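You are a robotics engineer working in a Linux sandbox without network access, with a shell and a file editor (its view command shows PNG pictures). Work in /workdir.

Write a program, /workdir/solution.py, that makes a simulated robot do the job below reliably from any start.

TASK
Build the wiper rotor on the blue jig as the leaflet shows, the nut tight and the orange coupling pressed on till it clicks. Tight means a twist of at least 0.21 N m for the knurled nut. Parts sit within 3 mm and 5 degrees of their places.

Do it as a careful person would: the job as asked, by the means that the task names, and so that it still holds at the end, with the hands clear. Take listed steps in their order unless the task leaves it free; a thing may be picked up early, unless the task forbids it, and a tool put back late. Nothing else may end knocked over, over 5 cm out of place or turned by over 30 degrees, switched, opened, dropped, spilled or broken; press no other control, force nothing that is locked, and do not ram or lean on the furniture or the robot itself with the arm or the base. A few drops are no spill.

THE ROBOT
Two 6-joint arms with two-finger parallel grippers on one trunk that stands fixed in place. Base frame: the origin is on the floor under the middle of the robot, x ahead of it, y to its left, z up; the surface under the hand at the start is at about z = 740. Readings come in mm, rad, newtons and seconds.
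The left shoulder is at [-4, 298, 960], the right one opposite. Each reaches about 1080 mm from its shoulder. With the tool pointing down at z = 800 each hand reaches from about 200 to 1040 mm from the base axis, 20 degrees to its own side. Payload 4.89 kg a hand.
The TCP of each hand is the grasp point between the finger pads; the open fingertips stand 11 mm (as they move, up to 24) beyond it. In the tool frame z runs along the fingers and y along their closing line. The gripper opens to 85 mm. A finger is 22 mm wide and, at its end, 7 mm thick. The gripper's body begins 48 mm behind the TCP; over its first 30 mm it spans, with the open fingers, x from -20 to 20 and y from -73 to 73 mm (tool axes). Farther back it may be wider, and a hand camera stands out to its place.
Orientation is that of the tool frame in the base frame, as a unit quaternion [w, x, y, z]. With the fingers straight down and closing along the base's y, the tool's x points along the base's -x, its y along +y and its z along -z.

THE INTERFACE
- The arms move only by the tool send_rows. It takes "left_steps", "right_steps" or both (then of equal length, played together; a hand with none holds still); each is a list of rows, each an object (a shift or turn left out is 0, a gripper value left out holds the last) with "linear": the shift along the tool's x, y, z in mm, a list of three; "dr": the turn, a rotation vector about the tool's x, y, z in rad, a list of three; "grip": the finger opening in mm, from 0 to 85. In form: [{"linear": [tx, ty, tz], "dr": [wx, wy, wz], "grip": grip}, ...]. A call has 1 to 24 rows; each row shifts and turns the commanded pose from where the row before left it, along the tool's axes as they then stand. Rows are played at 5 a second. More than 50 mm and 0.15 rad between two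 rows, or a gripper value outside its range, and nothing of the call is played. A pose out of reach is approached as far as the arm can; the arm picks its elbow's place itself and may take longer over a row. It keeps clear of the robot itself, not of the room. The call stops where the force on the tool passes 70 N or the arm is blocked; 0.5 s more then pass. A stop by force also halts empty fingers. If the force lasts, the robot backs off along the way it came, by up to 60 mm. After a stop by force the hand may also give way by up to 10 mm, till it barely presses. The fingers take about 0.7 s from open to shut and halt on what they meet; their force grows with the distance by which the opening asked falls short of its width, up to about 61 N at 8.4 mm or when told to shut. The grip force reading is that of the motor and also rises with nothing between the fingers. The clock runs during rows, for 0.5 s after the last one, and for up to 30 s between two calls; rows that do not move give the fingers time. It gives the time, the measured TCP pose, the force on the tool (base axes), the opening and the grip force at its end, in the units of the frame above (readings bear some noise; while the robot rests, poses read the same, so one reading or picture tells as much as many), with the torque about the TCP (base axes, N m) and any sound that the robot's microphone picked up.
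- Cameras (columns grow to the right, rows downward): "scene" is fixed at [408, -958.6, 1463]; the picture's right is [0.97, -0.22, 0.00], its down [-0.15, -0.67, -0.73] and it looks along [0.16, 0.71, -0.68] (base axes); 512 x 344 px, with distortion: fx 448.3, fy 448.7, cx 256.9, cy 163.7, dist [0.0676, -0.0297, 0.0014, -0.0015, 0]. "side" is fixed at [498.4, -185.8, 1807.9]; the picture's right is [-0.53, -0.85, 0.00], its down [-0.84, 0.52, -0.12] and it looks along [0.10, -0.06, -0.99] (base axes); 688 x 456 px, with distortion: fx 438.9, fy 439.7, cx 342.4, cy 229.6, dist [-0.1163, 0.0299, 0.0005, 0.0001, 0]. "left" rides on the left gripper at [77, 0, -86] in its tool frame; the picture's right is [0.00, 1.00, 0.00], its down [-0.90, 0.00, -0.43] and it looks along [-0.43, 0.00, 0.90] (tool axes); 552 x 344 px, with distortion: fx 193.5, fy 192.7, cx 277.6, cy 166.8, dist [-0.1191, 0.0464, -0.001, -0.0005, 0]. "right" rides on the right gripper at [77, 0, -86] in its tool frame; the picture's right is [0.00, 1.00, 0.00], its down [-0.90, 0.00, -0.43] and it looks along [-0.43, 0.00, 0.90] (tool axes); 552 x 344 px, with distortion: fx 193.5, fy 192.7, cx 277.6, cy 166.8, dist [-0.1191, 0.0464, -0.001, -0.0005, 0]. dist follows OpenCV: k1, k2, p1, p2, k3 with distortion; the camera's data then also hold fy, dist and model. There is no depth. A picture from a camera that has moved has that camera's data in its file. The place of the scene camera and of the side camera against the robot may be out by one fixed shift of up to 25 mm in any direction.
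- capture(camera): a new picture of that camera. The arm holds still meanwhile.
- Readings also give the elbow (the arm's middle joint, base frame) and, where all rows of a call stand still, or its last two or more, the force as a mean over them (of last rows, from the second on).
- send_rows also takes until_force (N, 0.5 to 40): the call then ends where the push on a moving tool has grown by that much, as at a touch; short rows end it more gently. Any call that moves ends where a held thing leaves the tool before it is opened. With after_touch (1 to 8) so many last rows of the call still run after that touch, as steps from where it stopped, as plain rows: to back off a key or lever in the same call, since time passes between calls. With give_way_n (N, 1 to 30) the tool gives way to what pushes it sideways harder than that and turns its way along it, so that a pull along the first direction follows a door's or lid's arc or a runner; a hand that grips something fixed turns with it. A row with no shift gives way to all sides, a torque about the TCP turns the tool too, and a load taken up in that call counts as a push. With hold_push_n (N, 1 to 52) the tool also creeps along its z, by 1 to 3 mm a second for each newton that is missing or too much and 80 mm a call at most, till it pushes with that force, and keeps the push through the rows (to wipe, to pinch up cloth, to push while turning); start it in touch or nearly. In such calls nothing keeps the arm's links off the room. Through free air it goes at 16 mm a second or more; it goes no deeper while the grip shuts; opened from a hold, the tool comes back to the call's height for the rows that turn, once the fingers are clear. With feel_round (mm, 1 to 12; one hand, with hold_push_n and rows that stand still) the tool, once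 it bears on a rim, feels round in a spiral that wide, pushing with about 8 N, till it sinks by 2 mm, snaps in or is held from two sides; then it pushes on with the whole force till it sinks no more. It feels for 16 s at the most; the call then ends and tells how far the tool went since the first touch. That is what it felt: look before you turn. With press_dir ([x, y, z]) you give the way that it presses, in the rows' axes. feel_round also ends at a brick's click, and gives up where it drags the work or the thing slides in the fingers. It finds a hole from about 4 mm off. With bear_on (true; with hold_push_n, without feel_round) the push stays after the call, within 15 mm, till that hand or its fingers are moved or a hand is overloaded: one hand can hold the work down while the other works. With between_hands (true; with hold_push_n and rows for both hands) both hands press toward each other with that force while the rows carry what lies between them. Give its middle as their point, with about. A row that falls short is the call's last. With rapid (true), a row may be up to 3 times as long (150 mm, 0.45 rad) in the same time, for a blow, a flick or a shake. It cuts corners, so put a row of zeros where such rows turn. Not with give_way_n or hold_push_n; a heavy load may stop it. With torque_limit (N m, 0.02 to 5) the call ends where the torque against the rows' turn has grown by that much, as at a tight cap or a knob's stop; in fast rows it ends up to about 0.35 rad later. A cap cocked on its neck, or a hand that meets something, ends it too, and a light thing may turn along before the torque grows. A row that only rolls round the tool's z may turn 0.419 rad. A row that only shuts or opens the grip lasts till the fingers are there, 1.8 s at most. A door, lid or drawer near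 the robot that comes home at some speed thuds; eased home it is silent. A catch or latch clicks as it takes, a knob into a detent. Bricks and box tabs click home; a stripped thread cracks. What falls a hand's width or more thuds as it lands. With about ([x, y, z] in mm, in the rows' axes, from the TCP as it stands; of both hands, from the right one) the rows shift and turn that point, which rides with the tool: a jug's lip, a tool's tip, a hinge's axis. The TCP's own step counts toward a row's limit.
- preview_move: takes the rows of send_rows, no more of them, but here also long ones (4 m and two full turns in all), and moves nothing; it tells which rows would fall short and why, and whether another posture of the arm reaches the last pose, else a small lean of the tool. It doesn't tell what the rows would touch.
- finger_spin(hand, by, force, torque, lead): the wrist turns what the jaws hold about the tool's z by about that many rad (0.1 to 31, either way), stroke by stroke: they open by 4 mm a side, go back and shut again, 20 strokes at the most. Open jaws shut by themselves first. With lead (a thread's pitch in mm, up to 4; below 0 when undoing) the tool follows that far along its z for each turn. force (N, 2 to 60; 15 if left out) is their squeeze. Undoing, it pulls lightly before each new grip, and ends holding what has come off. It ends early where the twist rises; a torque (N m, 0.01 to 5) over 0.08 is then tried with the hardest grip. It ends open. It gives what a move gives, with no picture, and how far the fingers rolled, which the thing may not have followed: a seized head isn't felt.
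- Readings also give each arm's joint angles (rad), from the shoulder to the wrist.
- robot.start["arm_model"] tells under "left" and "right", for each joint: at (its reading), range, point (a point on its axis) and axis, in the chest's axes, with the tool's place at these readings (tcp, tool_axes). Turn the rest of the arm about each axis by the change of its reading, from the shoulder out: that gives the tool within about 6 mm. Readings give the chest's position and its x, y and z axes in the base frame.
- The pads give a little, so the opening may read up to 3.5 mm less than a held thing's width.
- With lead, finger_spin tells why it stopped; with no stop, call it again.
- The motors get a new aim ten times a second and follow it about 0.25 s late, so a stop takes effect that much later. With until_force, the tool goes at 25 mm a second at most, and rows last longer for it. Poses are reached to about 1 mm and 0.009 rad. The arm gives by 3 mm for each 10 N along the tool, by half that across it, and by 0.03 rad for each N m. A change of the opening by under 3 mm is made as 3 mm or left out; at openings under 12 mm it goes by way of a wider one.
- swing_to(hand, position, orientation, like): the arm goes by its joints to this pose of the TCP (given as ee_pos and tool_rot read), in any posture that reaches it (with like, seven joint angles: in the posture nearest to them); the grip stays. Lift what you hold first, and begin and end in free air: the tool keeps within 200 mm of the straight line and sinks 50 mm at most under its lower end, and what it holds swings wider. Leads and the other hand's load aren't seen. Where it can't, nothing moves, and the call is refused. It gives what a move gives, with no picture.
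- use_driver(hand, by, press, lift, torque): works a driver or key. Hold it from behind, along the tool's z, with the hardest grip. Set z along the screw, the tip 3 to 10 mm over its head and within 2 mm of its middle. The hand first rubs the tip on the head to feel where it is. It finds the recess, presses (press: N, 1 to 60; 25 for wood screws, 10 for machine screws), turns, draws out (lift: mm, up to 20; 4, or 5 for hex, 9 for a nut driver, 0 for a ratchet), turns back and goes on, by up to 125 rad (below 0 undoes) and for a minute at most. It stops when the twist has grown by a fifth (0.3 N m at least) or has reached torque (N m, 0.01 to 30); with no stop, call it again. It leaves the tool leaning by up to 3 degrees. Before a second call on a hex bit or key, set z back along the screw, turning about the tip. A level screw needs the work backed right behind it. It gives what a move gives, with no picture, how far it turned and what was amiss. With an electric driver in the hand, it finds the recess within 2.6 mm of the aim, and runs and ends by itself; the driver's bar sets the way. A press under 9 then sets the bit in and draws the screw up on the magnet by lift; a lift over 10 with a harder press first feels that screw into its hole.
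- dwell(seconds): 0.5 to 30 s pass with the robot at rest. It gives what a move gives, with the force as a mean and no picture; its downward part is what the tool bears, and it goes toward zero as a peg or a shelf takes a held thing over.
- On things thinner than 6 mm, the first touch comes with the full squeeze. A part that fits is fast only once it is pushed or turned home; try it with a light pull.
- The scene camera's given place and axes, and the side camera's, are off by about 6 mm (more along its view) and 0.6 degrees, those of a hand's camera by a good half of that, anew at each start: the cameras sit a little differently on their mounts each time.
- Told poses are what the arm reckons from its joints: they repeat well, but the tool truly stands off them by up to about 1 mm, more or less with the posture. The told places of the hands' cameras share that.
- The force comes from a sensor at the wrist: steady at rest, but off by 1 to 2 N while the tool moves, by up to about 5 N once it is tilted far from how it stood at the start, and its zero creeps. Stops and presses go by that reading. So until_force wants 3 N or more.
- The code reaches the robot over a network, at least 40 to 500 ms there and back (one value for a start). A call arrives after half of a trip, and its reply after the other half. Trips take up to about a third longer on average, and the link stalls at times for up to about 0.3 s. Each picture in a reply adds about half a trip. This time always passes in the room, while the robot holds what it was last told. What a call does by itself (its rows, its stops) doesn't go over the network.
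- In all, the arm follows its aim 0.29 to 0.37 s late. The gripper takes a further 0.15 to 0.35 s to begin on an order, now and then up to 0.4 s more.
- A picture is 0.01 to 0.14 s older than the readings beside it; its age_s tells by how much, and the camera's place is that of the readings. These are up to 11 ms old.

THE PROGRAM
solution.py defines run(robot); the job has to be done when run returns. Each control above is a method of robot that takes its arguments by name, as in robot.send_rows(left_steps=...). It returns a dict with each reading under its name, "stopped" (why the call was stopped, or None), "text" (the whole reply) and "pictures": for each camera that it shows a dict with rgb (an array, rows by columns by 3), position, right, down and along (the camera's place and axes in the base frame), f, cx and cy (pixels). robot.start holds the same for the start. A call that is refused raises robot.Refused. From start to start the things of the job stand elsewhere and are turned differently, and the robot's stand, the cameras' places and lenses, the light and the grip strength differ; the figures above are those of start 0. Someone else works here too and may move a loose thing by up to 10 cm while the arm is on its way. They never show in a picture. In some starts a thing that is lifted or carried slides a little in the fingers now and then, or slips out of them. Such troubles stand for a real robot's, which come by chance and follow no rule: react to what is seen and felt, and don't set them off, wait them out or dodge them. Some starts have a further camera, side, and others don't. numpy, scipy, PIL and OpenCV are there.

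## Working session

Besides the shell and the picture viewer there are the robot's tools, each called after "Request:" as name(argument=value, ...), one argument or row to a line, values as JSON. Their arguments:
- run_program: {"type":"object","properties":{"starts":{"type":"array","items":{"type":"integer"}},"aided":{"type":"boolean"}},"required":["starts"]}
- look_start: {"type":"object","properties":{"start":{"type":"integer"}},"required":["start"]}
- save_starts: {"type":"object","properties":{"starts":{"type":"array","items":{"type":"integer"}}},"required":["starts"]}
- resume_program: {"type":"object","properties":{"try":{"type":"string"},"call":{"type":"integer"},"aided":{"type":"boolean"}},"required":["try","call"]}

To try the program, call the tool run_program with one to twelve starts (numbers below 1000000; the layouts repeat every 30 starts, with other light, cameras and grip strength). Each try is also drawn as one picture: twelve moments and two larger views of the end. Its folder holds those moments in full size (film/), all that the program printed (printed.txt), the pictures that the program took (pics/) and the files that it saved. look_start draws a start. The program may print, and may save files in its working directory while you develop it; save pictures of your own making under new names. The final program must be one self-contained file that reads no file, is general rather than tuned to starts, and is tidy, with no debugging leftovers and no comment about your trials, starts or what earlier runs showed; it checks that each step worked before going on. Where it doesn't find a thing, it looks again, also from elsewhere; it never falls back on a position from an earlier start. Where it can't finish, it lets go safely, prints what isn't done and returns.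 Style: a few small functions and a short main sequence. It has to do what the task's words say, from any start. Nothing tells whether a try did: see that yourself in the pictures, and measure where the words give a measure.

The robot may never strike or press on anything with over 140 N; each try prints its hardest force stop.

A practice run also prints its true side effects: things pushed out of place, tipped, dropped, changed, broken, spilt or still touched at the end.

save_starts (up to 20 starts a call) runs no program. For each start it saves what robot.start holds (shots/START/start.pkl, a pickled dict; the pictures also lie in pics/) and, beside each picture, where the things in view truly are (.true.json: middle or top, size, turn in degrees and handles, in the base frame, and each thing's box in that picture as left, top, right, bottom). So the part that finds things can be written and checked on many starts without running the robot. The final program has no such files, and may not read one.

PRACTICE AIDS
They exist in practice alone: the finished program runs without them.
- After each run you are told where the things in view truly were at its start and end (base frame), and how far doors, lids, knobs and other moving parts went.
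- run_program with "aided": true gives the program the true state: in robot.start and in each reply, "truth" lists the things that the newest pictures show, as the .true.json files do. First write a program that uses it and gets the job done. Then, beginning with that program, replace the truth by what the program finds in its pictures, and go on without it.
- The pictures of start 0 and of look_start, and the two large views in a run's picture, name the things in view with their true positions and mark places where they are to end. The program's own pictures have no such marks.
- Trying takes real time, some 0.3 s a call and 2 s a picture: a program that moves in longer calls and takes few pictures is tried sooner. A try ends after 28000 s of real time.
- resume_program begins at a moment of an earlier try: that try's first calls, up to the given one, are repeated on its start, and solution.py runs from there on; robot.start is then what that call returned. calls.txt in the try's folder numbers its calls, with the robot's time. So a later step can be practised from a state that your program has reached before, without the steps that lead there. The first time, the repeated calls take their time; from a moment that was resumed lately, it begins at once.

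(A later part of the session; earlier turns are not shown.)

```bash
cd /workdir; cat src/1_arm.py src/2_view.py
```

```text
"""Builds the wiper rotor on the blue jig.  Lengths are mm in the base frame, angles degrees."""
from collections import Counter
from copy import copy
from dataclasses import dataclass
from functools import cache
from itertools import product

import cv2
import numpy as np
from scipy.ndimage import gaussian_filter1d
from scipy.optimize import least_squares
from scipy.spatial.transform import Rotation

TABLE = 740.0
JIG_TOP = TABLE + 10
TRAVEL = TABLE + 245            # TCP height at which the empty hand clears the rotor
FINGERTIPS = 23.6               # beyond the TCP, when shut
CAMERA = np.array([77.0, 0.0, -86.0])
UP = np.array([0.0, 0.0, 1.0])


class Trouble(Exception):
    """A step did not work as it should."""


class Lost(Trouble):
    """A part is not where it was thought to be."""


def heading(angle):
    return np.stack([np.cos(np.radians(angle)), np.sin(np.radians(angle))], axis=-1)


def at(xy, z):
    return np.array([xy[0], xy[1], z], float)


def about_z(angle):
    return Rotation.from_euler("z", angle, degrees=True).as_matrix()


def tool_axes(yaw, tilt=0.0):
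    """Fingers down with the camera looking toward `yaw`; `tilt` leans the fingers that way too."""
    return about_z(yaw) @ Rotation.from_euler("y", 180 - tilt, degrees=True).as_matrix()


# ---------------------------------------------------------------- arms

class Arm:
    def __init__(self, robot, side):
        self.robot, self.side = robot, side
        self.base = np.array(robot.start["arm_model"][side]["point"][0]) + robot.start["chest position"]
        self.mount = np.zeros(6)    # correction of the camera's told pose
        self.seats = []             # the camera's told pose in the tool frame, at each picture
        self.held = None            # the Grasp on the part in the hand
        self.heard = ""
        self.read(robot.start)

    def read(self, reply):
        w, x, y, z = reply[self.side + "_tool_rot"]
        self.reply = reply
        self.pos = self.aim = np.array(reply[self.side + "_ee_pos"], float)
        self.axes = self.aim_axes = Rotation.from_quat([x, y, z, w]).as_matrix()
        self.width = reply[self.side + "_grip_width"]
        self.force = np.array(reply[self.side + "_ft_force"], float)  # DBG
        self.heard += " ".join(line for line in reply["text"].splitlines() if line.startswith("heard"))
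        yaw = np.degrees(np.arctan2(-self.axes[0, 1], self.axes[1, 1]))
        self.yaw = self.unwound(self.pos, yaw)
        self.tilt = np.degrees(np.arctan2(self.axes[:2, 2] @ heading(yaw), -self.axes[2, 2]))
        return reply

    def bearing(self, pos):
        """Direction of the arm's plane when the wrist is over `pos`."""
        d = np.asarray(pos)[:2] - self.base[:2]
        offset = np.arcsin(min(134 / np.hypot(*d), 1)) * (1 if self.side == "left" else -1)
        return np.degrees(np.arctan2(d[1], d[0]) + offset)

    def unwound(self, pos, yaw):
        """The turn of `yaw` that lies within the wrist's range at `pos`."""
        bearing = self.bearing(pos)
        return bearing + (yaw - bearing + 180) % 360 - 180

    def wrist(self, pos, yaw, tilt):
        """Points along the wrist's links with the hand at a pose, or None where that is out of reach."""
        back, _, fingers = tool_axes(yaw, tilt).T
        middle = pos - 242 * fingers
        bearing = self.bearing(middle)
        lean = np.arctan2(fingers[:2] @ heading(bearing), -fingers[2])
        bend = middle - 100 * at(np.cos(lean) * heading(bearing), np.sin(lean))
        stretch = np.hypot((bend - self.base)[:2] @ heading(bearing), bend[2] - self.base[2])
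        if not 172 < stretch < 803 or min(back @ (bend - middle) / 100, heading(yaw) @ heading(bearing)) < -0.94:
            return None
        forearm = bend + at(170 * heading(bearing + (90 if self.side == "left" else -90)), 0)
        return np.vstack([np.linspace(middle, bend, 4), np.linspace(bend, forearm, 6)])

    def reaches(self, pos, yaw, tilt=0.0):
        return self.wrist(pos, yaw, tilt) is not None

    def send(self, rows, **options):
        torture(self, rows, options)  # DBG
        reply = self.read(self.robot.send_rows(**{self.side + "_steps": rows}, **options))
        log(self, rows, options)  # DBG
        if self.held and (self.width < self.held.width - 2.5 or "left the tool" in reply["text"]):
            name, self.held = self.held.name, None
            raise Lost(f"the {name} slipped out of the fingers")
        return reply

    def rows_to(self, pos, yaw, tilt, step):
        turn = abs(yaw - self.yaw) + abs(tilt - self.tilt)
        count = int(max(np.linalg.norm(pos - self.aim) / step, turn / 7.5)) + 1
        rows, axes = [], self.aim_axes
        for s in np.arange(1, count + 1) / count:
            then = tool_axes(self.yaw + s * (yaw - self.yaw), self.tilt + s * (tilt - self.tilt))
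            rows.append({"linear": (axes.T @ (pos - self.aim) / count).tolist(),
                         "dr": Rotation.from_matrix(axes.T @ then).as_rotvec().tolist()})
            axes = then
        return rows

    def move(self, pos, yaw=None, tilt=None, step=45.0, **options):
        """Goes straight to a pose; returns why the move was stopped, or None."""
        pos = np.asarray(pos, float)
        yaw = self.yaw if yaw is None else self.unwound(pos, yaw)
        tilt = self.tilt if tilt is None else tilt
        rows = self.rows_to(pos, yaw, tilt, step)
        for first in range(0, len(rows), 24):
            if self.send(rows[first:first + 24], **options)["stopped"]:
                return self.reply["stopped"]
        if np.linalg.norm(self.pos - pos) < 3:
            lag = Rotation.from_matrix(self.axes.T @ tool_axes(yaw, tilt)).as_rotvec()
            self.aim = (self.pos + pos) / 2
            self.aim_axes = self.axes @ Rotation.from_rotvec(lag / 2).as_matrix()
            self.yaw, self.tilt = yaw, tilt
        return None

    def go(self, pos, yaw=None, tilt=None, step=45.0):
        """A move through free air."""
        for _ in range(3):
            why = self.move(pos, yaw, tilt, step)
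            if why or np.linalg.norm(self.pos - pos) < 3:
                break
        if why or np.linalg.norm(self.pos - pos) > 6:
            raise Trouble(why or "the hand did not get to its place")

    def rise(self, z=TRAVEL, step=45.0):
        if self.pos[2] < z - 2:
            self.go(at(self.aim, z), step=step)

    def travel(self, pos, yaw, tilt=0.0, height=TRAVEL):
        """Up, across and down to a pose."""
        self.rise(height)
        self.go(at(pos, max(height, pos[2])), yaw, tilt)
        if pos[2] < height:
            self.go(pos, yaw, tilt)

    def feel(self, pos, force=6.0):
        """Moves slowly toward `pos`; tells whether something was touched on the way."""
        return self.move(pos, step=4.5, until_force=force) is not None

    def grip(self, width):
        kept = self.aim, self.aim_axes, self.yaw, self.tilt
        self.send([{"grip": float(width)}, {}, {}])
        self.aim, self.aim_axes, self.yaw, self.tilt = kept

    def look(self):
        reply = self.robot.capture(camera=self.side)
        view = View(reply["pictures"][self.side], self.mount)
        log_look(self, reply)  # DBG
        self.seats.append(self.axes.T @ np.column_stack([view.told_eye - self.pos, view.told_axes]))
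        return view

    def from_hand(self, views, tilt=0.0):
        """What stays the same in the views, with the TCP as the origin and the tool at yaw 0."""
        eye, right, down, along = (tool_axes(0, tilt) @ np.mean(self.seats, axis=0)).T
        rgb = np.median([view.picture["rgb"] for view in views], axis=0)
        return View(dict(views[0].picture, rgb=rgb, position=eye, right=right, down=down, along=along), self.mount)

    def look_from(self, eye, yaw, tilt=0.0):
        """Takes a picture with the camera at `eye`, or as near to it as the arm reaches."""
        pos = eye - tool_axes(yaw, tilt) @ CAMERA
        inward = at(self.base - pos, 0)
        for _ in range(40):
            if self.reaches(pos, yaw, tilt):
                break
            pos = pos + inward * (0.015 if np.linalg.norm(inward) > 500 else -0.03)
        self.travel(pos, yaw, tilt)
        return self.look()


# ---------------------------------------------------------------- pictures

# Weights on (log brightness, log red/green, log blue/green), all taken against the table's colour.
WHITE = np.array([1.0, 0.0, 0.0])
BRASS = np.array([0.0, -0.7, -1.0])
ORANGE = np.array([0.0, 1.0, 0.5])
BLUE = np.array([0.0, -1.0, 1.0])
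ANY = np.array([1.0, 3.0, 1.5])     # scales for an edge of unknown contrast


class View:
    """A hand camera's picture with the camera's corrected pose."""

    def __init__(self, picture, mount):
        self.picture = picture
        told = np.column_stack([picture["right"], picture["down"], picture["along"]])
        self.told_eye, self.told_axes = np.array(picture["position"]), Rotation.from_matrix(told).as_matrix()
        self.remount(mount)
        log = np.log(picture["rgb"].astype(np.float32) + 6)
        colour = np.dstack([log.mean(axis=2), log[..., 0] - log[..., 1], log[..., 2] - log[..., 1]])
        rows = len(colour)
        self.colour = colour - np.median(colour[rows // 8:rows // 2].reshape(-1, 3), axis=0)
        hand = (self.colour[..., 0] < -0.9).astype(np.uint8)
        hand[:int(0.56 * rows)] = 0
        hand = cv2.dilate(hand, np.ones((13, 13), np.uint8))
        self.masked = np.where(hand[..., None] > 0, np.float32(np.nan), self.colour)

    def remount(self, mount):
        self.eye = self.told_eye + self.told_axes @ mount[:3]
        self.axes = self.told_axes @ Rotation.from_rotvec(np.radians(mount[3:])).as_matrix()

    def pixels(self, points):
        p = self.picture
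        x, y, z = np.moveaxis(((points - self.eye) @ self.axes).astype(np.float32), -1, 0)
        x, y = (np.clip(c / np.maximum(z, 1e-3), -3, 3) for c in (x, y))
        k1, k2, p1, p2, k3 = (float(k) for k in p["dist"])
        r2 = x * x + y * y
        radial = 1 + r2 * (k1 + r2 * (k2 + r2 * k3))
        return (p["f"] * (x * radial + 2 * p1 * x * y + p2 * (r2 + 2 * x * x)) + p["cx"],
                p["fy"] * (y * radial + p1 * (r2 + 2 * y * y) + 2 * p2 * x * y) + p["cy"])

    def sample(self, points, masked=True):
        """Colours seen at a 2-D array of points; NaN outside the picture and on the hand."""
        u, v = (c.astype(np.float32) for c in self.pixels(points))
        return cv2.remap(self.masked if masked else self.colour, u, v, cv2.INTER_CUBIC,
                         borderValue=(np.nan,) * 3)

    def without(self, obstacles):
        """This view with some columns masked out."""
        ring = np.pad(heading(np.arange(0, 360, 30)), ((0, 0), (0, 1)))
        tops = obstacles[:, None, [0, 1, 3]] + ring * (obstacles[:, None, 2:3] + 1)
        mask, view = np.zeros(self.colour.shape[:2], np.uint8), copy(self)
        for corners in np.dstack(self.pixels(np.hstack([tops, tops * (1, 1, 0) + TABLE * UP]))):
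            cv2.fillConvexPoly(mask, cv2.convexHull(corners.round().astype(np.int32)), 1)
        view.masked = np.where(mask[..., None] > 0, np.float32(np.nan), self.masked)
        return view


class Plan:
    """The views' common top view of a level rectangle: what lies at height z is sharp in it."""

    def __init__(self, views, low, high, z, scale):
        self.low, self.scale = np.asarray(low, float), scale
        x, y = np.meshgrid(*(np.arange(a, b, scale) for a, b in zip(low, high)), indexing="ij")
        points = np.dstack([x, y, np.full_like(x, z)])
        layers = [view.sample(points) for view in views]
        for view, layer in zip(views, layers):
            layer[np.hypot(x - view.eye[0], y - view.eye[1]) > 1.5 * (view.eye[2] - z)] = np.nan
        layers = np.sort(layers, axis=0)
        count = np.isfinite(layers).sum(axis=0, keepdims=True)
        middle = [np.take_along_axis(layers, np.maximum(count - k, 0) // 2, 0)[0] for k in (0, 1)]
        self.colour = (middle[0] + middle[1]) / 2

    def place(self, index):
        return self.low + self.scale * np.asarray(index)

    def blobs(self, tint, level):
        """Patches of one tint: (middle, area, long and short width, direction of the long one)."""
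        mask = (np.nan_to_num(self.colour) @ tint > level).astype(np.uint8)
        mask = cv2.morphologyEx(mask, cv2.MORPH_CLOSE, np.ones((3, 3), np.uint8))
        found = []
        for outline in cv2.findContours(mask, cv2.RETR_EXTERNAL, cv2.CHAIN_APPROX_NONE)[0]:
            hull = cv2.convexHull(outline[:, 0, ::-1].copy())
            middle, sides, angle = cv2.minAreaRect(hull)
            sides = (np.array(sides) + 1) * self.scale
            found.append((self.place(middle), cv2.contourArea(hull) * self.scale ** 2,
                          sides.max(), sides.min(), angle + 90 * sides.argmax()))
        return found

    def edge_field(self, tint):
        """Edge directions as complex numbers up to length 1; doubled angles where the sign is unknown."""
        image = cv2.GaussianBlur(self.colour, (5, 5), 1.0 / self.scale)
        slope = [-np.nan_to_num(np.gradient(image, self.scale, axis=k)) for k in (0, 1)]
        slope = slope[0] + 1j * slope[1]
        if tint is None:
            slope = slope * ANY
            return (slope ** 2).sum(axis=2) / ((abs(slope) ** 2).sum(axis=2) + 0.025 ** 2)
        slope = slope @ tint
        return slope / np.hypot(abs(slope), 0.03)

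    def match(self, field, edges, yaw=0.0):
        """How well a set of edges fits at each place of the plan, from -1 to 1."""
        points, normals = edges.placed((0, 0), yaw)
        reach = int(abs(points[:, :2]).max() / self.scale) + 2
        kernel = np.zeros((2 * reach + 1,) * 2, complex)
        normals = (normals[:, 0] + 1j * normals[:, 1]) ** (2 if edges.tint is None else 1)
        np.add.at(kernel, tuple(np.round(points[:, :2] / self.scale).astype(int).T + reach), normals / len(points))
        return sum(cv2.filter2D(f(field).astype(np.float32), -1, f(kernel).astype(np.float32),
                                borderType=cv2.BORDER_CONSTANT) for f in (np.real, np.imag))

    def search(self, name, edges, yaws, level):
        """The places and yaws at which a set of edges fits better than `level`, best first."""
        field = self.edge_field(edges.tint)
        scores = np.stack([self.match(field, edges, yaw) for yaw in yaws], axis=2)
        return [Part(name, self.place(index), yaws[scores[index].argmax()], scores[index].max())
                for index in self.peaks(scores.max(axis=2), level, 40)]

    def peaks(self, score, level, apart):
        """Indices of the local maxima above `level`, best first."""
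        size = 2 * int(apart / self.scale) + 1
        tops = np.argwhere((score >= cv2.dilate(score, np.ones((size, size), np.uint8))) & (score > level))
        return sorted(map(tuple, tops), key=lambda index: -score[index])


@dataclass
class Edges:
    """Level edges of a part about its axis, heights above its foot.  `tint` falls along the normals."""
    points: np.ndarray
    normals: np.ndarray
    tint: np.ndarray = None
    wall: float = 0.0       # where a wall of the same tint faces the camera, the edge lies this much lower

    def placed(self, xy, yaw, foot=0.0):
        turn = about_z(yaw)
        return self.points @ turn.T + at(xy, foot), self.normals @ turn.T

    def contrast(self, view, shifts, gap=1.0):
        """How sharply the edges stand out in a view when they are moved by each of the shifts."""
        inside, outside = (view.sample(self.points + shifts[:, None] + side * self.normals, masked=False)
                           for side in (-gap, gap))
        return np.tanh(2 * np.nan_to_num(inside - outside) @ self.tint).mean(axis=1)

    def trace(self, view, xy, yaw, foot, span, masked=True):
        """Looks across each edge point for the edge: (points, normals, offsets, NaN where there is none)."""
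        points, normals = self.placed(xy, yaw, foot)
        points[((view.eye - points) * normals).sum(axis=1) > 0, 2] -= self.wall
        points, normals = points[np.isfinite(points[:, 2])], normals[np.isfinite(points[:, 2])]
        pixel = np.linalg.norm(view.eye - at(xy, foot + self.points[0, 2])) / view.picture["f"]
        steps = np.arange(-span - 2 * pixel, span + 2 * pixel, pixel / 8)
        seen = view.sample(points[:, None] + normals[:, None] * steps[:, None], masked)
        shown = np.isfinite(seen).all(axis=(1, 2))
        slope = -8 * gaussian_filter1d(seen[shown], 5, axis=1, order=1)
        slope = np.linalg.norm(slope * ANY, axis=2) if self.tint is None else slope @ self.tint
        slope, steps = slope[:, 15:-15], steps[15:-15]
        best = slope.argmax(axis=1)
        clear = (best > 0) & (best < len(steps) - 1) & (slope.max(axis=1) > 0.025)
        return points[shown], normals[shown], np.where(clear, steps[best], np.nan)


def rim(radius, height, tint=None, wall=0.0, centres=((0, 0),)):
    """Circles; a negative radius stands for a hole's rim."""
    around = np.pad(heading(np.linspace(0, 360, int(np.clip(5 * abs(radius), 20, 120)), endpoint=False)), ((0, 0), (0, 1)))
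    points = np.vstack([around * abs(radius) + at(centre, height) for centre in centres])
    return Edges(points, np.tile(around * np.sign(radius), (len(centres), 1)), tint, wall)


def star(height):
    """The outline that the shaft's foot and the top spider share."""
    sides = [((x, 11 * s), (0, s)) for x in np.arange(22, 48, 2.5) for s in (-1, 1)]
    end = [((48, 0) + 11 * n, n) for n in heading(np.arange(-90, 91, 15))]
    hub = [(21 * n, n) for n in heading(np.arange(40, 81, 8))]
    arm = [(at(p, height), at(n, 0)) for p, n in sides + end + hub]
    return Edges(*(np.vstack([np.array(c) @ about_z(a).T for a in ARMS]) for c in zip(*arm)))


def lines(tint, *pieces):
    """Straight edges, each as (one end, the other, its normal, how many points)."""
    points, normals = zip(*[(np.linspace(a, b, count), [out] * count) for a, b, out, count in pieces])
    return Edges(np.vstack(points), np.vstack(normals), tint)


def mirrored(edges):
    return Edges(*(np.vstack([c, c * (1, -1, 1)]) for c in (edges.points, edges.normals)), edges.tint)


def oblong(length, width, tint=None, ends=(-1, 1)):
    """The outline of a lying cylinder, its axis along x."""
    x, y = length / 2, width / 2
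    return mirrored(lines(tint, ((1 - x, y, y), (x - 1, y, y), (0, 1, 0), int(length // 2.5) + 3),
                          *[((s * x, 1, y), (s * x, y - 1.5, y), (s, 0, 0), int(width // 5) + 1) for s in ends]))


def grid(*axes):
    return np.stack(np.meshgrid(*axes, indexing="ij"), axis=-1).reshape(-1, len(axes))


def fit(shape, views, xy, yaw=0.0, foot=TABLE, spans=(4, 2, 1.5), masked=True):
    """Pulls a shape onto the edges in the views: (xy, yaw, share of its edges that agree)."""
    xy, share = np.array(xy, float), 0.0
    for span in spans:
        traced = [edges.trace(view, xy, yaw, foot, span, masked) for view in views for edges in shape]
        points, normals, offsets = (np.concatenate(c) for c in zip(*traced))
        good = np.isfinite(offsets)
        if good.sum() < 12:
            return xy, yaw, 0.0
        arm, n = points[good, :2] - xy, normals[good, :2]
        effect = np.column_stack([n, np.radians(arm[:, 0] * n[:, 1] - arm[:, 1] * n[:, 0])])
        weights = np.ones(len(n))
        for _ in range(12):
            change = np.linalg.solve(effect.T * weights @ effect + 1e-3 * np.eye(3), effect.T * weights @ offsets[good])
            miss = offsets[good] - effect @ change
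            weights = 1 / (1 + (miss / (0.25 * span)) ** 2)
        xy, yaw = xy + change[:2], yaw + change[2]
        share = (abs(miss) < 0.8).sum() / max(len(offsets), sum(len(e.points) for e in shape) * 0.6)
    return xy, yaw, share


def bar_scores(views, feet, tips, radius):
    """How clearly a round bar shows in the views, from 0 to 1, for each pair of ends."""
    axis = np.linspace(feet, tips, 24, axis=1)
    scores = []
    for view in views:
        side = np.cross(view.eye - axis, (tips - feet)[:, None])
        side /= np.linalg.norm(side, axis=2, keepdims=True)
        gap = 0.7 * np.linalg.norm(view.eye - axis.mean(axis=(0, 1))) / view.picture["f"]
        for sign in (-1, 1):
            step = view.sample(axis + sign * (radius + gap) * side) - view.sample(axis + sign * (radius - gap) * side)
            step = np.linalg.norm(step.reshape(len(axis), 4, 6, 3).mean(axis=2) * ANY, axis=2)
            scores.append(step / (step + 0.12))
    scores = np.concatenate(scores, axis=1)
    return np.nansum(scores, axis=1) / np.maximum(np.isfinite(scores).sum(axis=1), 8)


def find_rod(views, foot, bare, leaning=True):
    """The tip of a rod that leans from `foot`, or stands upright near it, and is bare from a height on."""
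    shift, length = np.zeros(2), KINDS["rod"].height
    for reach, count in ((14, 29) if leaning else (5, 11), (1.2, 13)):
        shifts = shift + grid(*[np.linspace(-reach, reach, count)] * 2)
        ends = [foot + np.column_stack([shifts * (h / length if leaning else 1), np.full(len(shifts), h)])
                for h in (bare - foot[2], length - 4)]
        scores = bar_scores(views, *ends, 4)
        shift = shifts[scores.argmax()]
    return Part("rod", foot[:2] + shift, 0, scores.max(), foot[2])


# ---------------------------------------------------------------- the parts

ARMS = (0, 120, 240)
SOCKETS = 48 * heading(ARMS)
BOLTS = 70 * heading((60, 180, 300))
PINS = np.vstack([36 * heading(ARMS) + side * heading(np.add(ARMS, 90)) for side in (-15.5, 15.5)])
JIG = [rim(81.1, 8, BLUE, wall=np.nan), rim(5.6, 13.8, WHITE, centres=BOLTS)]
BORE = rim(-4, 27, WHITE)       # of a coupling that stands on its dogs
RACK_SLOTS = np.array([(0, 0), (0, 45), (0, -45)])
RACK_FLOOR = TABLE + 4
RACK = mirrored(lines(-WHITE, ((-15, 2, 3), (-15, 80, 3), (-1, 0, 0), 20), ((-13, 82, 3), (13, 82, 3), (0, 1, 0), 12),
                      ((15, 68, 3), (15, 80, 3), (1, 0, 0), 6)))
LEAFLET = lines(WHITE, ((0, -210, 3), (0, 210, 3), (-1, 0, 0), 71))
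# The open finger pads as the hand's camera sees them, with the TCP at the origin and the tool upright.
PADS = mirrored(lines(-WHITE, ((-9.2, 47.5, -9.2), (-9.2, 49, -9.2), (-1, 0, 0), 6),
                      ((-6.2, 42.2, -9.2), (6.9, 42.3, -9.2), (0, -1, 0), 10),
                      ((13, 43.8, -5.2), (13, 43.7, 22.2), (0.44, -0.9, 0), 12)))


@dataclass
class Kind:
    shape: list
    radius: float
    height: float
    width: float        # between the fingers
    hang: float         # from the TCP down to the part's foot
    side: Edges = None  # its outline when it lies
    proud: float = 0.0  # how far over its place it first comes to rest


KINDS = {
    "shaft": Kind([star(8)], 60, 184, 11.6, 159),
    "rod": Kind([], 4, 134, 8, 116, oblong(133, 7)),
    "bush": Kind([rim(8.4, 11, BRASS, wall=8), rim(-4.2, 11, WHITE)], 9, 12, 17.8, 26.5, oblong(13, 17, BRASS)),
    "roller": Kind([rim(12, 31, WHITE), rim(-4.6, 31, WHITE)], 12, 32, 23.7, 28, oblong(33, 23, WHITE)),
    "spider": Kind([star(7.5), rim(-7, 18, WHITE), rim(-4.4, 7.5, centres=SOCKETS)], 60, 18, 29.7, 33.5),
    "disc": Kind([rim(49.4, 2), rim(-7, 13, WHITE)], 50, 13, 27.4, 28),
    "nut": Kind([rim(15.2, 11, BRASS, wall=8), rim(-6.6, 11, WHITE)], 16, 12, 31.6, 26, oblong(13, 30, BRASS), 10),
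    "coupling": Kind([rim(12.7, 19.5, ORANGE, wall=17.5)], 13, 27, 25.7, 29, oblong(26, 25, ORANGE, [-1]), 9),
}

# The leaflet's order: the part, its rod (None on the shaft), and the height of its foot when it is in place.
STEPS = ([("shaft", None, JIG_TOP)]
         + [(name, rod, JIG_TOP + height)
            for name, height in [("rod", 4), ("bush", 16), ("roller", 28), ("roller", 60), ("roller", 92)]
            for rod in range(3)]
         + [(name, None, JIG_TOP + height)
            for name, height in [("spider", 126), ("disc", 144), ("nut", 157), ("coupling", 169)]])
ROD_FOOT, ROLLER_TOP, ROD_TIP, SHAFT_TIP = JIG_TOP + 4, JIG_TOP + 124, JIG_TOP + 138, JIG_TOP + 184
```

```bash
cd /workdir; cat src/3_find.py src/4_bench.py
```

```text
@dataclass(eq=False)
class Part:
    name: str
    xy: np.ndarray
    yaw: float = 0.0
    score: float = 0.0
    floor: float = TABLE
    pose: str = "upright"   # or "inverted", or "lying": then xy is its middle, and yaw points from its foot to its top

    def around(self, points):
        """Points given about the part's own axis, on the table."""
        return self.xy + points @ about_z(self.yaw)[:2, :2].T


def find_jig(arm):
    """The jig's rough place, from the first of several viewpoints that shows it."""
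    for eye in [(540, -250), (680, -250), (400, -250), (540, -550), (540, 0), (680, -550)]:
        view = arm.look_from(at(eye, TABLE + 420), 0)
        plan = Plan([view], (250, -900), (1150, 400), JIG_TOP - 3, 2.0)
        for xy, area, long, short, _ in plan.blobs(BLUE, 0.22):
            if 145 < short and long < 190 and area < 0.87 * long * short:
                return xy
    raise Trouble("the blue jig was not found")


def calibrate(arm, views, jig=None):
    """Fits the camera's mount to the open fingers in the views, and to the jig if that is given."""
    def misses(guess):
        found = [guess[:6] / (8, 8, 16, 0.3, 0.3, 0.3)]
        for view, rays, points, normals in sightings:
            view.remount(guess[:6])
            rays = rays @ view.axes.T
            if view is not hand:
                points, normals = points @ about_z(guess[8]).T + at(guess[6:], 0), normals @ about_z(guess[8]).T
            hits = view.eye + rays * ((points[:, 2] - view.eye[2]) / rays[:, 2])[:, None]
            found.append(((hits - points) * normals).sum(axis=1) * (3 if view is hand else 1))
        return np.concatenate(found)

    def sight(view, edges, xy, yaw, foot, span):
        view.remount(guess[:6])
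        points, normals, offsets = edges.trace(view, xy, yaw, foot, span, masked=view is not hand)
        good, turn = np.isfinite(offsets), about_z(yaw)
        rays = (points + normals * offsets[:, None] - view.eye) @ view.axes
        return view, rays[good], (points[good] - at(xy, 0)) @ turn, normals[good] @ turn

    hand = arm.from_hand(views)
    hand.remount(np.zeros(6))
    shifts = grid(np.arange(-10, 10.1), np.arange(-8, 8.1), np.arange(-14, 14.1, 2))
    shift = shifts[PADS.contrast(hand, shifts).argmax()]
    guess = np.concatenate([-shift @ hand.axes, np.zeros(3), at(jig.xy, jig.yaw) if jig else np.zeros(3)])
    for span in (11, 6, 4, 2.5, 2):
        if jig and span == 4:
            yaws = np.arange(-60, 60.0)
            bolts = np.array([[at(xy, JIG_TOP + 2) for xy in Part("jig", guess[6:8], a).around(BOLTS)] for a in yaws])
            guess[8] = yaws[np.nansum([view.sample(bolts)[..., 0] for view in views], axis=(0, 2)).argmax()]
        sightings = [sight(hand, PADS, (0, 0), 0, 0, 1.5)]
        sightings += [sight(view, edges, guess[6:8], guess[8], TABLE, span)
                      for view in views if jig for edges in JIG[:1 if span > 5 else 2]]
        result = least_squares(misses, guess, loss="soft_l1", f_scale=span / 4)
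        guess = result.x
    if len(result.fun) < (300 if jig else 40) or np.median(abs(result.fun)) > 0.9:
        raise Trouble("the hand camera could not be calibrated")
    arm.mount = guess[:6]
    note('mount', arm.mount, np.median(abs(result.fun)), guess[6:])  # DBG
    for view in views:
        view.remount(arm.mount)
    if jig:
        jig.xy, jig.yaw = guess[6:8], guess[8]


def find_fixtures(views, jig):
    """The rack of rods, its x pointing away from the jig, and the leaflet's lower edge behind it."""
    plan = Plan(views, jig.xy - 260, jig.xy + 260, TABLE + 3, 1.5)
    for rack in plan.search("rack", RACK, np.arange(-180, 180, 3), 0.6):
        rack.xy, rack.yaw, _ = fit([RACK], near(views, rack.xy, 8), rack.xy, rack.yaw)
        rack.yaw += 180 * (heading(rack.yaw) @ (rack.xy - jig.xy) < 0)
        plan = Plan(views, rack.xy - 330, rack.xy + 330, TABLE + 3, 3.0)
        for leaflet in plan.search("leaflet", LEAFLET, rack.yaw + np.arange(-8, 8.1), 0.6):
            return rack, leaflet
    raise Trouble("the rack or the leaflet was not found")


def near(views, xy, count=5):
    return sorted(views, key=lambda view: np.linalg.norm(view.eye - at(xy, TABLE)))[:count]


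def has_stem(views, xy, floor):
    """Tells a shaft from a spider, or from nothing."""
    stem = bar_scores(near(views, xy), at(xy, floor + 45)[None], at(xy, floor + 120)[None], 8)[0]
    note('stem', xy, stem)  # DBG
    return stem > 0.46


def find_large(views, low, high):
    """Shafts, spiders and discs within a rectangle."""
    stars = Plan(views, low, high, TABLE + 8, 1.5).search("spider", star(8), np.arange(0, 120, 5), 0.42)
    for part in stars:
        part.xy, part.yaw, _ = fit(KINDS["shaft"].shape, near(views, part.xy), part.xy, part.yaw)
        part.name = "shaft" if has_stem(views, part.xy, TABLE) else "spider"
    return stars + Plan(views, low, high, TABLE + 2, 1.5).search("disc", KINDS["disc"].shape[0], [0], 0.42)


def find_small(views, low, high, floor=TABLE):
    """Rollers, bushes, nuts and couplings that may stand within a rectangle."""
    plan = Plan(views, low, high, floor + 32, 1.5)
    field = plan.edge_field(WHITE)
    score = np.minimum(*(plan.match(field, edges) for edges in KINDS["roller"].shape))
    found = [Part("roller", plan.place(index), 0, score[index]) for index in plan.peaks(score, 0.72, 15)]
    plan = Plan(views, low, high, floor + 7, 1.5)
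    for name, tint, level, least, most in [("bush", BRASS, 0.2, 11, 25), ("nut", BRASS, 0.2, 26, 42),
                                           ("coupling", ORANGE, 0.25, 20, 46)]:
        for xy, _, long, short, _ in plan.blobs(tint, level):
            if least < short and long < most:
                xy, _, share = fit(KINDS[name].shape, near(views, xy), xy, 0, floor)
                found.append(Part(name, xy, 0, share))
    return found


def find_lying(views, name, low, high, floor=TABLE):
    """Places within a rectangle where a part of that name may lie."""
    kind = KINDS[name]
    plan = Plan(views, low, high, floor + kind.radius + 2, 1.5 if max(high - low) > 300 else 1.0)
    return plan.search(name, kind.side, np.arange(0, 360 if name == "coupling" else 180, 3 if name == "rod" else 10), 0.45)


# ---------------------------------------------------------------- what stands where

def columns(places, radius, top):
    """Upright cylinders as rows of (x, y, radius, top)."""
    return np.array([(x, y, radius, top) for x, y in np.reshape(places, (-1, 2))]).reshape(-1, 4)


def bulk(part):
    """A part as columns."""
    kind, foot = KINDS[part.name], part.floor
    if part.pose == "lying":
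        axis = part.around(grid(np.linspace(-1, 1, kind.height // 6 + 1) * max(kind.height / 2 - 4, 0), [0]))
        return columns(axis, kind.radius + 1, foot + 2 * kind.radius)
    if part.name in ("shaft", "spider"):
        arms = part.around(np.vstack([SOCKETS, SOCKETS * 2 / 3]))
        return np.vstack([columns(arms, 12, foot + (16 if part.name == "shaft" else 8)), columns(part.xy, 21, foot + 8),
                          columns(part.xy, 8 if part.name == "shaft" else 15, foot + kind.height)])
    if part.name == "disc":
        return np.vstack([columns(part.xy, kind.radius, foot + 2), columns(part.xy, 14, foot + kind.height)])
    return columns(part.xy, kind.radius + 2 * (part.name == "rod"), foot + kind.height + 4 * (part.name == "rod"))


class Bench:
    """The arms, and what is known of the things on the table."""

    def __init__(self, robot):
        self.robot = robot
        self.left, self.arm = Arm(robot, "left"), Arm(robot, "right")
        self.jig = self.rack = self.leaflet = self.bare = None
        self.loose = []
        self.tips = []          # where the tips of the rods on the rotor lean to
        self.done = 0           # steps of the leaflet

    def seat(self, rod):
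        return self.jig.xy if rod is None else self.jig.around(SOCKETS[rod])

    def floor(self, xy):
        return JIG_TOP if np.linalg.norm(xy - self.jig.xy) < 80 else TABLE

    def obstacles(self, done=None, but=None, used_up=False):
        """Everything but one loose part as columns, the jig first, as it stands now or with so many steps done."""
        done = self.done if done is None else done
        gone = set(KINDS) - {name for name, _, _ in STEPS[done if used_up else 0:]}
        slope = [columns(self.leaflet.around(grid([back], np.arange(-205, 206, 20.5))), 12, TABLE + 1.73 * back)
                 for back in range(12, 160, 16)]
        return np.vstack([columns(self.jig.xy, 81, JIG_TOP), columns(self.jig.around(BOLTS), 6, JIG_TOP + 4),
                          columns(self.jig.around(PINS), 4, JIG_TOP + 12), *slope,
                          columns(self.rack.around(grid([0], np.arange(-72, 73, 8))), 16.5, TABLE + 32)]
                         + [bulk(part) for part in self.loose if part is not but and part.name not in gone]
                         + [bulk(Part(name, self.seat(rod), self.jig.yaw, floor=foot))
                            for name, rod, foot in STEPS[:done]])

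    def around(self, rod):
        """The obstacles but those that stand on a rod's own axis, or the shaft's."""
        obstacles = self.obstacles()
        return obstacles[np.linalg.norm(obstacles[:, :2] - self.seat(rod), axis=1) > 1]


def gap(points, obstacles):
    """The least distance from any of the points to any of the columns."""
    aside = np.linalg.norm(points[:, None, :2] - obstacles[:, :2], axis=2) - obstacles[:, 2]
    return np.maximum(aside, points[:, 2:] - obstacles[:, 3]).min(initial=99)


@cache
def underside(opening):
    """Points on the underside of the hand, in the tool frame."""
    half = opening / 2
    slabs = [(-11, 11, half, half + 7, 24), (-11, 11, half, half + 13, 18), (-14, 14, half, half + 30, -17),
             (-19, 19, 0, half + 44, -45), (-19, 19, 0, 70, -66), (-53, 0, 0, 20, -80), (62, 97, 0, 14, -81),
             (-26, 26, 0, 37, -95), (0, 70, 0, 20, -100)]
    points = np.vstack([grid(np.linspace(x0, x1, int(x1 - x0) // 9 + 2), np.linspace(y0, y1, int(y1 - y0) // 9 + 2), [z])
                        for x0, x1, y0, y1, z in slabs])
    return np.vstack([points, points * (1, -1, 1)])


@dataclass
class Grasp:
    """How the hand holds a part."""
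    name: str
    width: float
    tilt: float             # of the hand, when the part is as it shall be put
    foot: np.ndarray        # the part's lowest point under its middle, from the TCP in the tool frame
    turn: float = 0.0       # the part's yaw less the hand's
    pose: str = "upright"
    spare: float = 13.0     # by how much the fingers open wider than the part

    def pos(self, xy, foot, yaw):
        """Where the TCP is when the part's foot is at a given place."""
        return at(xy, foot) - tool_axes(yaw, self.tilt) @ self.foot

    @property
    def opening(self):
        return self.width + self.spare

    @property
    def radius(self):
        kind = KINDS[self.name]
        return np.hypot(kind.radius, kind.height / 2 * (self.pose == "lying"))


def grasps(name):
    """The ways to hold a standing part, the plainest first, each with what it costs in mm of clearance."""
    for tilt in (0, 10, -10, 18, -18, 26, -26, 34):
        for aside, higher in {"bush": [(0, 0), (-5, 0), (5, 0)], "rod": [(0, 0), (0, 10)]}.get(name, [(0, 0)]):
            below = KINDS[name].hang - 18 + higher + (11 + abs(aside)) * abs(np.sin(np.radians(tilt)))
            cost = 2 * bool(tilt) + abs(tilt) / 10 + abs(aside) / 4 + higher / 3
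            yield Grasp(name, KINDS[name].width, tilt, (aside, 0, 18) - below * tool_axes(0, tilt)[2]), cost


def room(arm, pos, yaw, tilt, opening, obstacles):
    """The room round the hand at a pose; -99 where that is out of reach."""
    wrist = arm.wrist(pos, yaw, tilt)
    if wrist is None or not arm.reaches(at(pos, TRAVEL), yaw, tilt):
        return -99.0
    aside = np.linalg.norm(obstacles[:, :2] - pos[:2], axis=1) - obstacles[:, 2]
    return min(gap(pos + underside(opening) @ tool_axes(yaw, tilt).T, obstacles[aside < 170]),
               gap(wrist - 48 * UP, obstacles + (0, 0, 40, 0)))


def best_yaw(arm, grasp, xy, foot, obstacles, yaws=None):
    """The yaw that leaves the hand the most room, within reason, and winds the wrist least: (yaw, room)."""
    yaws = np.arange(-180, 180, 7.5) if yaws is None else yaws
    rooms = [room(arm, grasp.pos(xy, foot, yaw), yaw, grasp.tilt, grasp.opening, obstacles) for yaw in yaws]
    best = np.argmax(np.minimum(rooms, 10) - abs(arm.unwound(xy, yaws) - arm.bearing(xy)) / 90)
    return yaws[best], rooms[best]


def plan_pick(arm, part, obstacles, upright=False):
    """The best way for an arm to take a standing part, as (grasp, yaw), or None."""
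    best, value = None, -np.inf
    for grasp, cost in grasps(part.name):
        if 10 - cost > value and not (upright and grasp.tilt):
            yaw, free = best_yaw(arm, grasp, part.xy, part.floor, obstacles)
            if free >= 1.5 and min(free, 10) - cost > value:
                best, value = (grasp, yaw), min(free, 10) - cost
    return best


def turning(part):
    """Ways to take a part that lies or is inverted and give it a quarter turn, for plan_low."""
    for tilt, then in [(-52, 38), (38, -52)]:
        turns = range(0, 360, 15) if part.pose != "lying" else [180 * (tilt > 0)] if part.name == "coupling" else (0, 180)
        for turn in turns:
            yield turn, 0, tilt, then, 25 * (part.name == "rod"), 13


def fetching(part):
    """Ways to take a lying part as it is, by its sides or its ends, for plan_low."""
    long = part.name == "rod"
    for turn, tilt, slide, (skew, spare) in product(
            range(0, 360, 180 if long else 90), (0, 15, -15, 30, -30, 45, -45),
            (0, 20, -20, 40, -40, 55, -55) if long else (0, 4, -4, 8, -8), [(0, 13), (0, 6), (20, 13), (-20, 13)]):
        yield turn, skew, tilt, tilt, slide, spare


def plan_low(bench, arm, part, ways):
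    """The best of some ways to take a part with the fingertips down on what it lies on: (grasp, pos, yaw, tilt)."""
    kind, obstacles = KINDS[part.name], bench.obstacles(but=part)
    best, value = None, -np.inf
    for turn, skew, tilt, then, slide, spare in ways:
        yaw, side = part.yaw + turn + skew, 1 if tilt >= 0 else -1
        width = kind.height if part.pose == "lying" and turn % 180 else kind.width
        cost = abs(tilt) / 20 + abs(slide) / kind.height * 8 + (width != kind.width) + abs(skew) / 5 + (13 - spare) / 2
        if 8 - cost <= value:
            continue
        axes, place = tool_axes(yaw, tilt), part.xy - side * slide * heading(part.yaw + turn)
        pos = at(place - side * (11 - abs(tilt) / 6.4) * heading(yaw), bench.floor(place) + 2) - axes @ (11 * side, 0, 24)
        free = room(arm, pos, yaw, tilt, width + spare, obstacles)
        if free >= 1.5 and min(free, 8) - cost > value and arm.reaches(at(pos, TABLE + 170), yaw, then):
            pose = "upright" if part.pose == "lying" and then != tilt else "lying"
            before, after = (kind.radius if p == "lying" else kind.height / 2 for p in (part.pose, pose))
            foot = axes.T @ (at(part.xy, part.floor + before) - pos) * (1, 0, 1) - after * tool_axes(0, then)[2]
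            best, value = (Grasp(part.name, width, then, foot, -turn, pose, spare), pos, yaw, tilt), min(free, 8) - cost
    return best


def plan_righting(bench, arm, part):
    """The next move for a part that is not upright: a quarter turn where there is room, else out into the open."""
    ends = np.array([at(xy, TABLE) for xy in bulk(part)[:, :2]])
    level = part.name != "rod" or gap(ends, bench.obstacles(but=part)) > 1
    return (level and plan_low(bench, arm, part, turning(part))
            or part.pose == "lying" and plan_low(bench, arm, part, fetching(part)))


def clear_height(grasp, xy, yaw, obstacles):
    """The least TCP height at which the hand and the part in it pass safely over a place."""
    axes = tool_axes(yaw, grasp.tilt)
    foot = axes @ grasp.foot
    points = np.vstack([underside(grasp.width) @ axes.T, foot - 13 * UP])
    aside = np.linalg.norm(xy + points[:, None, :2] - obstacles[:, :2], axis=2) - obstacles[:, 2]
    aside[-1] -= grasp.radius
    return np.max(obstacles[:, 3] + 12 - points[:, 2:], where=aside < 18, initial=TABLE + 55 - foot[2])
```

```bash
cd /workdir; cat src/5_handle.py
```

```text
# ---------------------------------------------------------------- looking round

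def park(arm):
    arm.travel(at(arm.base + (360, 100 if arm.side == "left" else -100, 0), TABLE + 340), 0, height=TABLE + 280)


def look_round(bench, xy):
    """Pictures of a place from all sides."""
    return [bench.arm.look_from(at(xy - back * heading(yaw), TABLE + 330), yaw)
            for yaw, back in [(0, 130), (-140, 150), (-90, 20), (0, 0), (150, 150), (90, 20)]]


def in_the_open(bench, part):
    """Tells whether a finding is a real thing, not a picture in the leaflet."""
    ahead, aside = (part.xy - bench.leaflet.xy) @ about_z(bench.leaflet.yaw)[:2, :2]
    return ahead < 0 or abs(aside) > 215 + ahead / 2


def examine(bench, name, xy):
    """Looks closely at a place: lists a part of that name in whatever pose it is there; tells whether it is."""
    arm, kind, obstacles = bench.arm, KINDS[name], bench.obstacles()
    arm.rise()
    arm.grip(85)
    for z in (TABLE + 110, TABLE + 175, TRAVEL):
        eyes = [at(xy + (z - TABLE) / 5 * heading(angle), z + 86) for angle in (0, 120, 240)]
        if z == TRAVEL or all(room(arm, eye - tool_axes(90) @ CAMERA, 90, 0, 85, obstacles) > 25 for eye in eyes):
            break
    tag("examine", name, xy)  # DBG
    views = [arm.look_from(eye, 90).without(obstacles[1:]) for eye in eyes]
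    arm.rise()
    floor, reach = bench.floor(xy), kind.height / 2 + 40
    parts = find_lying(views, name, xy - reach, xy + reach, floor)[:1]
    for part in parts:
        part.floor, part.pose = floor, "lying"
        part.xy, part.yaw, part.score = fit([kind.side], views, part.xy, part.yaw, floor)
    for start in [part.xy for part in parts] + [xy] if kind.shape else []:
        there, _, share = fit(kind.shape, views, start, 0, floor, (7, 4, 2, 1.5))
        hollow = name == "coupling" and fit([BORE], views, there, 0, floor, (2, 1.5))[2] > 0.5
        parts.append(Part(name, there, 0, share - 0.15, floor, "inverted" if hollow else "upright"))
    note("examined", xy, z, *parts)  # DBG
    best = max(parts, key=lambda part: part.score, default=None)
    if best and best.score > 0.24:
        bench.loose.append(best)
    return best in bench.loose


def missing(bench):
    return Counter(name for name, _, _ in STEPS[bench.done:]) - Counter(part.name for part in bench.loose)


def find_fallen(bench, views):
    """Looks for the missing parts in any pose, on the table and on the jig."""
    low, high = bench.jig.xy - (372, 700), bench.jig.xy + (380, 470)
    for name in [name for name in missing(bench) if KINDS[name].side]:
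        rest = [view.without(bench.obstacles()[1:]) for view in views]
        standing = find_small(rest, low, high) + find_small(rest, bench.jig.xy - 100, bench.jig.xy + 100, JIG_TOP)
        hints = sorted(find_lying(rest, name, low, high) + standing, key=lambda part: -part.score)
        note("hints", *hints[:8])  # DBG
        for hint in [part for part in hints if part.name == name and in_the_open(bench, part)][:missing(bench)[name] + 3]:
            if missing(bench)[name] and all(np.linalg.norm(hint.xy - part.xy) > 10 for part in bench.loose):
                examine(bench, name, hint.xy)


def survey(bench, views=()):
    """Lists the loose parts anew; where some are missing, it looks again from other sides."""
    arm, jig = bench.arm, bench.jig
    low, high = jig.xy - (330, 520), jig.xy + (300, 470)
    arm.rise()
    arm.grip(85)
    for yaw, lane in [(90, -40), (-90, 40)]:
        tag("survey")  # DBG
        stations = np.arange(-450, 250, 115) * np.sin(np.radians(yaw))
        views = list(views) + [arm.look_from(at(jig.xy + (lane + 40 * (-1) ** k, y), TABLE + 350), yaw)
                               for k, y in enumerate(stations[::-1])]
        found = [find_rod(near(views, xy, 8), at(xy, RACK_FLOOR), TABLE + 50, leaning=False)
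                 for xy in bench.rack.around(RACK_SLOTS)] + find_large(views, low, high) + find_small(views, low, high)
        note("found", *found)  # DBG
        bench.loose = []
        for part in sorted(found, key=lambda part: (part.name == "coupling", np.linalg.norm(part.xy - jig.xy))):
            if (part.score > (0.5 if part.name == "rod" else 0.33) and in_the_open(bench, part)
                    and np.linalg.norm(part.xy - jig.xy) > 85 and missing(bench)[part.name]):
                if part.name == "coupling":
                    examine(bench, part.name, part.xy)
                else:
                    bench.loose.append(part)
        if not missing(bench):
            break
    bench.bare = Plan(views, low, high, TABLE, 5.0)
    if missing(bench):
        find_fallen(bench, views)
    if missing(bench):
        tag("round")  # DBG
        find_fallen(bench, look_round(bench, jig.xy))


def prepare(bench):
    """Finds the jig, calibrates the camera on it, and finds everything else."""
    park(bench.left)
    bench.jig = Part("jig", find_jig(bench.arm))
    views = look_round(bench, bench.jig.xy)
    calibrate(bench.arm, views, bench.jig)
    bench.rack, bench.leaflet = find_fixtures(views, bench.jig)
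    note(bench.jig, bench.rack, bench.leaflet)  # DBG
    survey(bench, views)


# ---------------------------------------------------------------- taking and putting

def seize(bench, arm, part, grasp, pos, deeper=0.0):
    """Goes down to a loose part and shuts the fingers on it."""
    arm.go(pos + 32 * UP, step=12)
    arm.feel(pos - deeper * UP)
    if np.linalg.norm(arm.pos - pos) > 3 + deeper:
        raise Lost(f"something is in the way at the {part.name}")
    arm.grip(grasp.width - 5.5)
    note("gripped", arm.pos, arm.pos - pos, arm.width, arm.reply[arm.side + "_grip_force"], arm.force)  # DBG
    if not -2.2 < arm.width - grasp.width < (2.2 if grasp.pose == "upright" else 9):
        arm.grip(grasp.opening)
        raise Lost(f"the fingers did not close on the {part.name}")
    arm.held = grasp
    bench.loose.remove(part)


def pick(bench, arm, part, grasp, yaw):
    """Takes a standing part, after a close look at it."""
    arm.travel(at(grasp.pos(part.xy, part.floor, yaw), TRAVEL), yaw, grasp.tilt)
    arm.grip(grasp.opening)
    arm.go(grasp.pos(part.xy, part.floor + (50 if part.name in ("roller", "rod", "shaft") else 40), yaw))
    if part.name != "rod":
        tag("hover", part.name, part.xy, part.yaw)  # DBG
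        xy, part.yaw, share = fit(KINDS[part.name].shape, [arm.look()], part.xy, part.yaw, part.floor)
        note("hover", part.name, xy, xy - part.xy, share, "yaw", yaw, "tilt", grasp.tilt)  # DBG
        if share < 0.28:
            raise Lost(f"the {part.name} is no longer where it was")
        part.xy = xy
    grasp.turn = part.yaw - yaw
    seize(bench, arm, part, grasp, grasp.pos(part.xy, part.floor, yaw))


def pick_low(bench, arm, part, grasp, pos, yaw, tilt):
    """Takes a part that is not upright, and turns it in the air as the grasp demands."""
    note("pick low", part, pos, yaw, tilt, grasp.tilt, grasp.width)  # DBG
    arm.travel(at(pos, TRAVEL), yaw, tilt)
    arm.grip(grasp.opening)
    seize(bench, arm, part, grasp, pos, deeper=3)
    grasp.foot = grasp.foot + arm.axes[2] * (pos[2] - arm.pos[2])
    arm.rise(max(clear_height(grasp, pos[:2], yaw, bench.obstacles()), TABLE + 85), step=15)
    arm.go(arm.aim, yaw, grasp.tilt)


def carry(bench, arm, xy, foot, yaw):
    """Brings the held part's foot to a place, steadily and no higher than the things on the way demand."""
    grasp, obstacles = arm.held, bench.obstacles()
    goal = grasp.pos(xy, foot, yaw)
    way = np.linspace(at(arm.aim, arm.yaw), at(goal, arm.unwound(goal, yaw)), 40)
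    heights = np.maximum.accumulate([clear_height(grasp, pose[:2], pose[2], obstacles) for pose in way])
    for leg in sorted({np.searchsorted(heights, heights[0] + 20) - 1, len(way) - 1}):
        arm.rise(heights[leg], step=20)
        arm.go(at(way[leg], max(heights[leg], arm.aim[2])), way[leg, 2], step=25)
    arm.go(goal, step=20)
    tag("over", grasp.name, xy, foot)  # DBG
    arm.look()  # DBG


def lower(arm, xy, foot):
    """Feels the held part down till its foot is at a height or it touches; returns the foot's height."""
    arm.feel(arm.held.pos(xy, foot, arm.yaw))
    note("lowered", arm.pos + arm.axes @ arm.held.foot, "aim", xy, foot)  # DBG
    return (arm.pos + arm.axes @ arm.held.foot)[2]


def captive(arm):
    """Tells whether the held part is hemmed in from both sides, as in a socket."""
    middle, touches = arm.pos + 2.5 * UP, []
    for side in (-8, 8):
        arm.go(middle)
        touches.append(arm.feel(middle + side * arm.axes[:, 1], force=4))
    arm.go(middle)
    note("captive", touches)  # DBG
    return all(touches)


NUDGES = np.vstack([(0, 0), 2 * heading((0, 180, 90, 270)), 3.5 * heading((0, 180, 45, 225, 135, 315))])


def enter(arm, xy, goal, play=2.5):
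    """Lowers the held part to a height; where it catches, it is lifted and tried a little aside."""
    for nudge in NUDGES @ about_z(arm.yaw)[:2, :2].T:
        arm.go(at(arm.held.pos(xy + nudge, 0, arm.yaw), arm.aim[2]))
        reached = lower(arm, xy + nudge, goal - 2)
        if reached < goal + play or arm.held.name in ("shaft", "rod") and captive(arm):
            return
        arm.rise(arm.pos[2] + 6, step=10)
    raise Lost(f"the {arm.held.name} did not go into its place")


def release(arm):
    opening, arm.held = arm.held.width + 13, None
    arm.grip(opening)
    arm.rise(arm.pos[2] + 55, step=15)
    arm.rise()


def free_spots(bench, arm):
    """Places for the held part, the best first: the rack's slots for an upright rod, else bare table."""
    grasp, plan, obstacles = arm.held, bench.bare, bench.obstacles(len(STEPS))
    if grasp.name == "rod" and grasp.pose == "upright":
        return [xy for xy in bench.rack.around(RACK_SLOTS) if all(np.linalg.norm(xy - p.xy) > 15 for p in bench.loose)]
    plain = np.linalg.norm(np.nan_to_num(plan.colour, nan=1) * (1, 4, 2), axis=2) < 0.45
    wide = cv2.distanceTransform(np.pad(plain, 1).astype(np.uint8), cv2.DIST_L2, 5)[1:-1, 1:-1] * plan.scale
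    spots = [xy for xy in plan.place(4 * np.argwhere(wide[::4, ::4] > grasp.radius + 15))
             if np.linalg.norm(xy - bench.jig.xy) > 150 and np.linalg.norm(xy - bench.arm.base[:2]) > 400
             and all(a.reaches(at(xy, TRAVEL + 30), a.bearing(xy)) for a in (arm, bench.arm))]
    free = [gap(at(xy, TABLE - 99)[None], obstacles) - grasp.radius for xy in spots]
    order = np.argsort([np.linalg.norm(xy - arm.pos[:2]) / 15 - min(f, 50) for xy, f in zip(spots, free)])
    return [spots[k] for k in order if free[k] > 12]


def put_down(bench, arm):
    """Puts the held part on a free place, a lying one so that there is room to stand it up."""
    grasp, obstacles = arm.held, bench.obstacles()
    floor = RACK_FLOOR if grasp.name == "rod" and grasp.pose == "upright" else TABLE
    for xy in free_spots(bench, arm):
        yaws = np.arange(-180, 180, 7.5)
        if grasp.pose == "lying":
            parts = [Part(grasp.name, xy, yaw + grasp.turn, pose="lying") for yaw in yaws]
            yaws = yaws[[bool(plan_low(bench, bench.arm, part, turning(part))) for part in parts]]
        yaw, free = best_yaw(arm, grasp, xy, floor, obstacles, yaws) if len(yaws) else (0, 0)
        if free >= 2:
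            break
    else:
        raise Trouble(f"there is no room to put the {grasp.name} down")
    note("put down", grasp.name, grasp.pose, xy, yaw, free)  # DBG
    carry(bench, arm, xy, floor + 50, yaw)
    if floor == RACK_FLOOR:
        enter(arm, xy, floor)
    else:
        lower(arm, xy, floor - 4)
    release(arm)
    return Part(grasp.name, xy, yaw + grasp.turn, floor=floor)


def shift(bench, part):
    """One move toward standing a part where the right hand can take it; the left hand helps where it must."""
    for arm in (bench.arm, bench.left):
        low = part.pose != "upright" and plan_righting(bench, arm, part)
        way = low or part.pose != "lying" and plan_pick(arm, part, bench.obstacles(but=part))
        if way:
            break
    else:
        raise Trouble(f"neither hand can get at the {part.name}")
    if arm is bench.left:
        park(bench.arm)
        arm.grip(85)
        calibrate(arm, [arm.look_from(at(part.xy - (150, y), TABLE + 330), 0) for y in (-120, -60, 0)])
    (pick_low if low else pick)(bench, arm, part, *way)
    put = put_down(bench, arm)
    if arm is bench.left:
        park(arm)
    if part.pose == "upright" or put.floor == RACK_FLOOR:
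        bench.loose.append(put)
    elif not examine(bench, put.name, put.xy):
        raise Lost(f"the {put.name} did not stay where it was put")


def awkward(bench, part):
    """Tells whether the right hand could not take a part upright once the rotor has grown."""
    stage = max(k for k, step in enumerate(STEPS) if step[0] == part.name)
    return (part.pose != "upright" or part.floor == JIG_TOP or part.name not in ("shaft", "rod")
            and not plan_pick(bench.arm, part, bench.obstacles(stage, part, used_up=True), upright=True))


def make_room(bench):
    """Stands up what has fallen, and shifts the parts that stand awkwardly."""
    for _ in range(5):
        parts = [part for part in bench.loose if awkward(bench, part)]
        for part in sorted(parts, key=lambda part: part.pose == "upright"):
            if awkward(bench, part):
                shift(bench, part)


def take(bench, name, goal):
    """Picks up the part of that name which is nearest to its goal."""
    for _ in range(5):
        parts = sorted((p for p in bench.loose if p.name == name), key=lambda p: np.linalg.norm(p.xy - goal))
        if not parts:
            raise Trouble(f"no {name} was found")
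        for part in parts:
            way = part.pose == "upright" and plan_pick(bench.arm, part, bench.obstacles(but=part), name != "rod")
            if way:
                return pick(bench, bench.arm, part, *way)
        shift(bench, parts[0])
    raise Trouble(f"the hand cannot get at the {name}")
```

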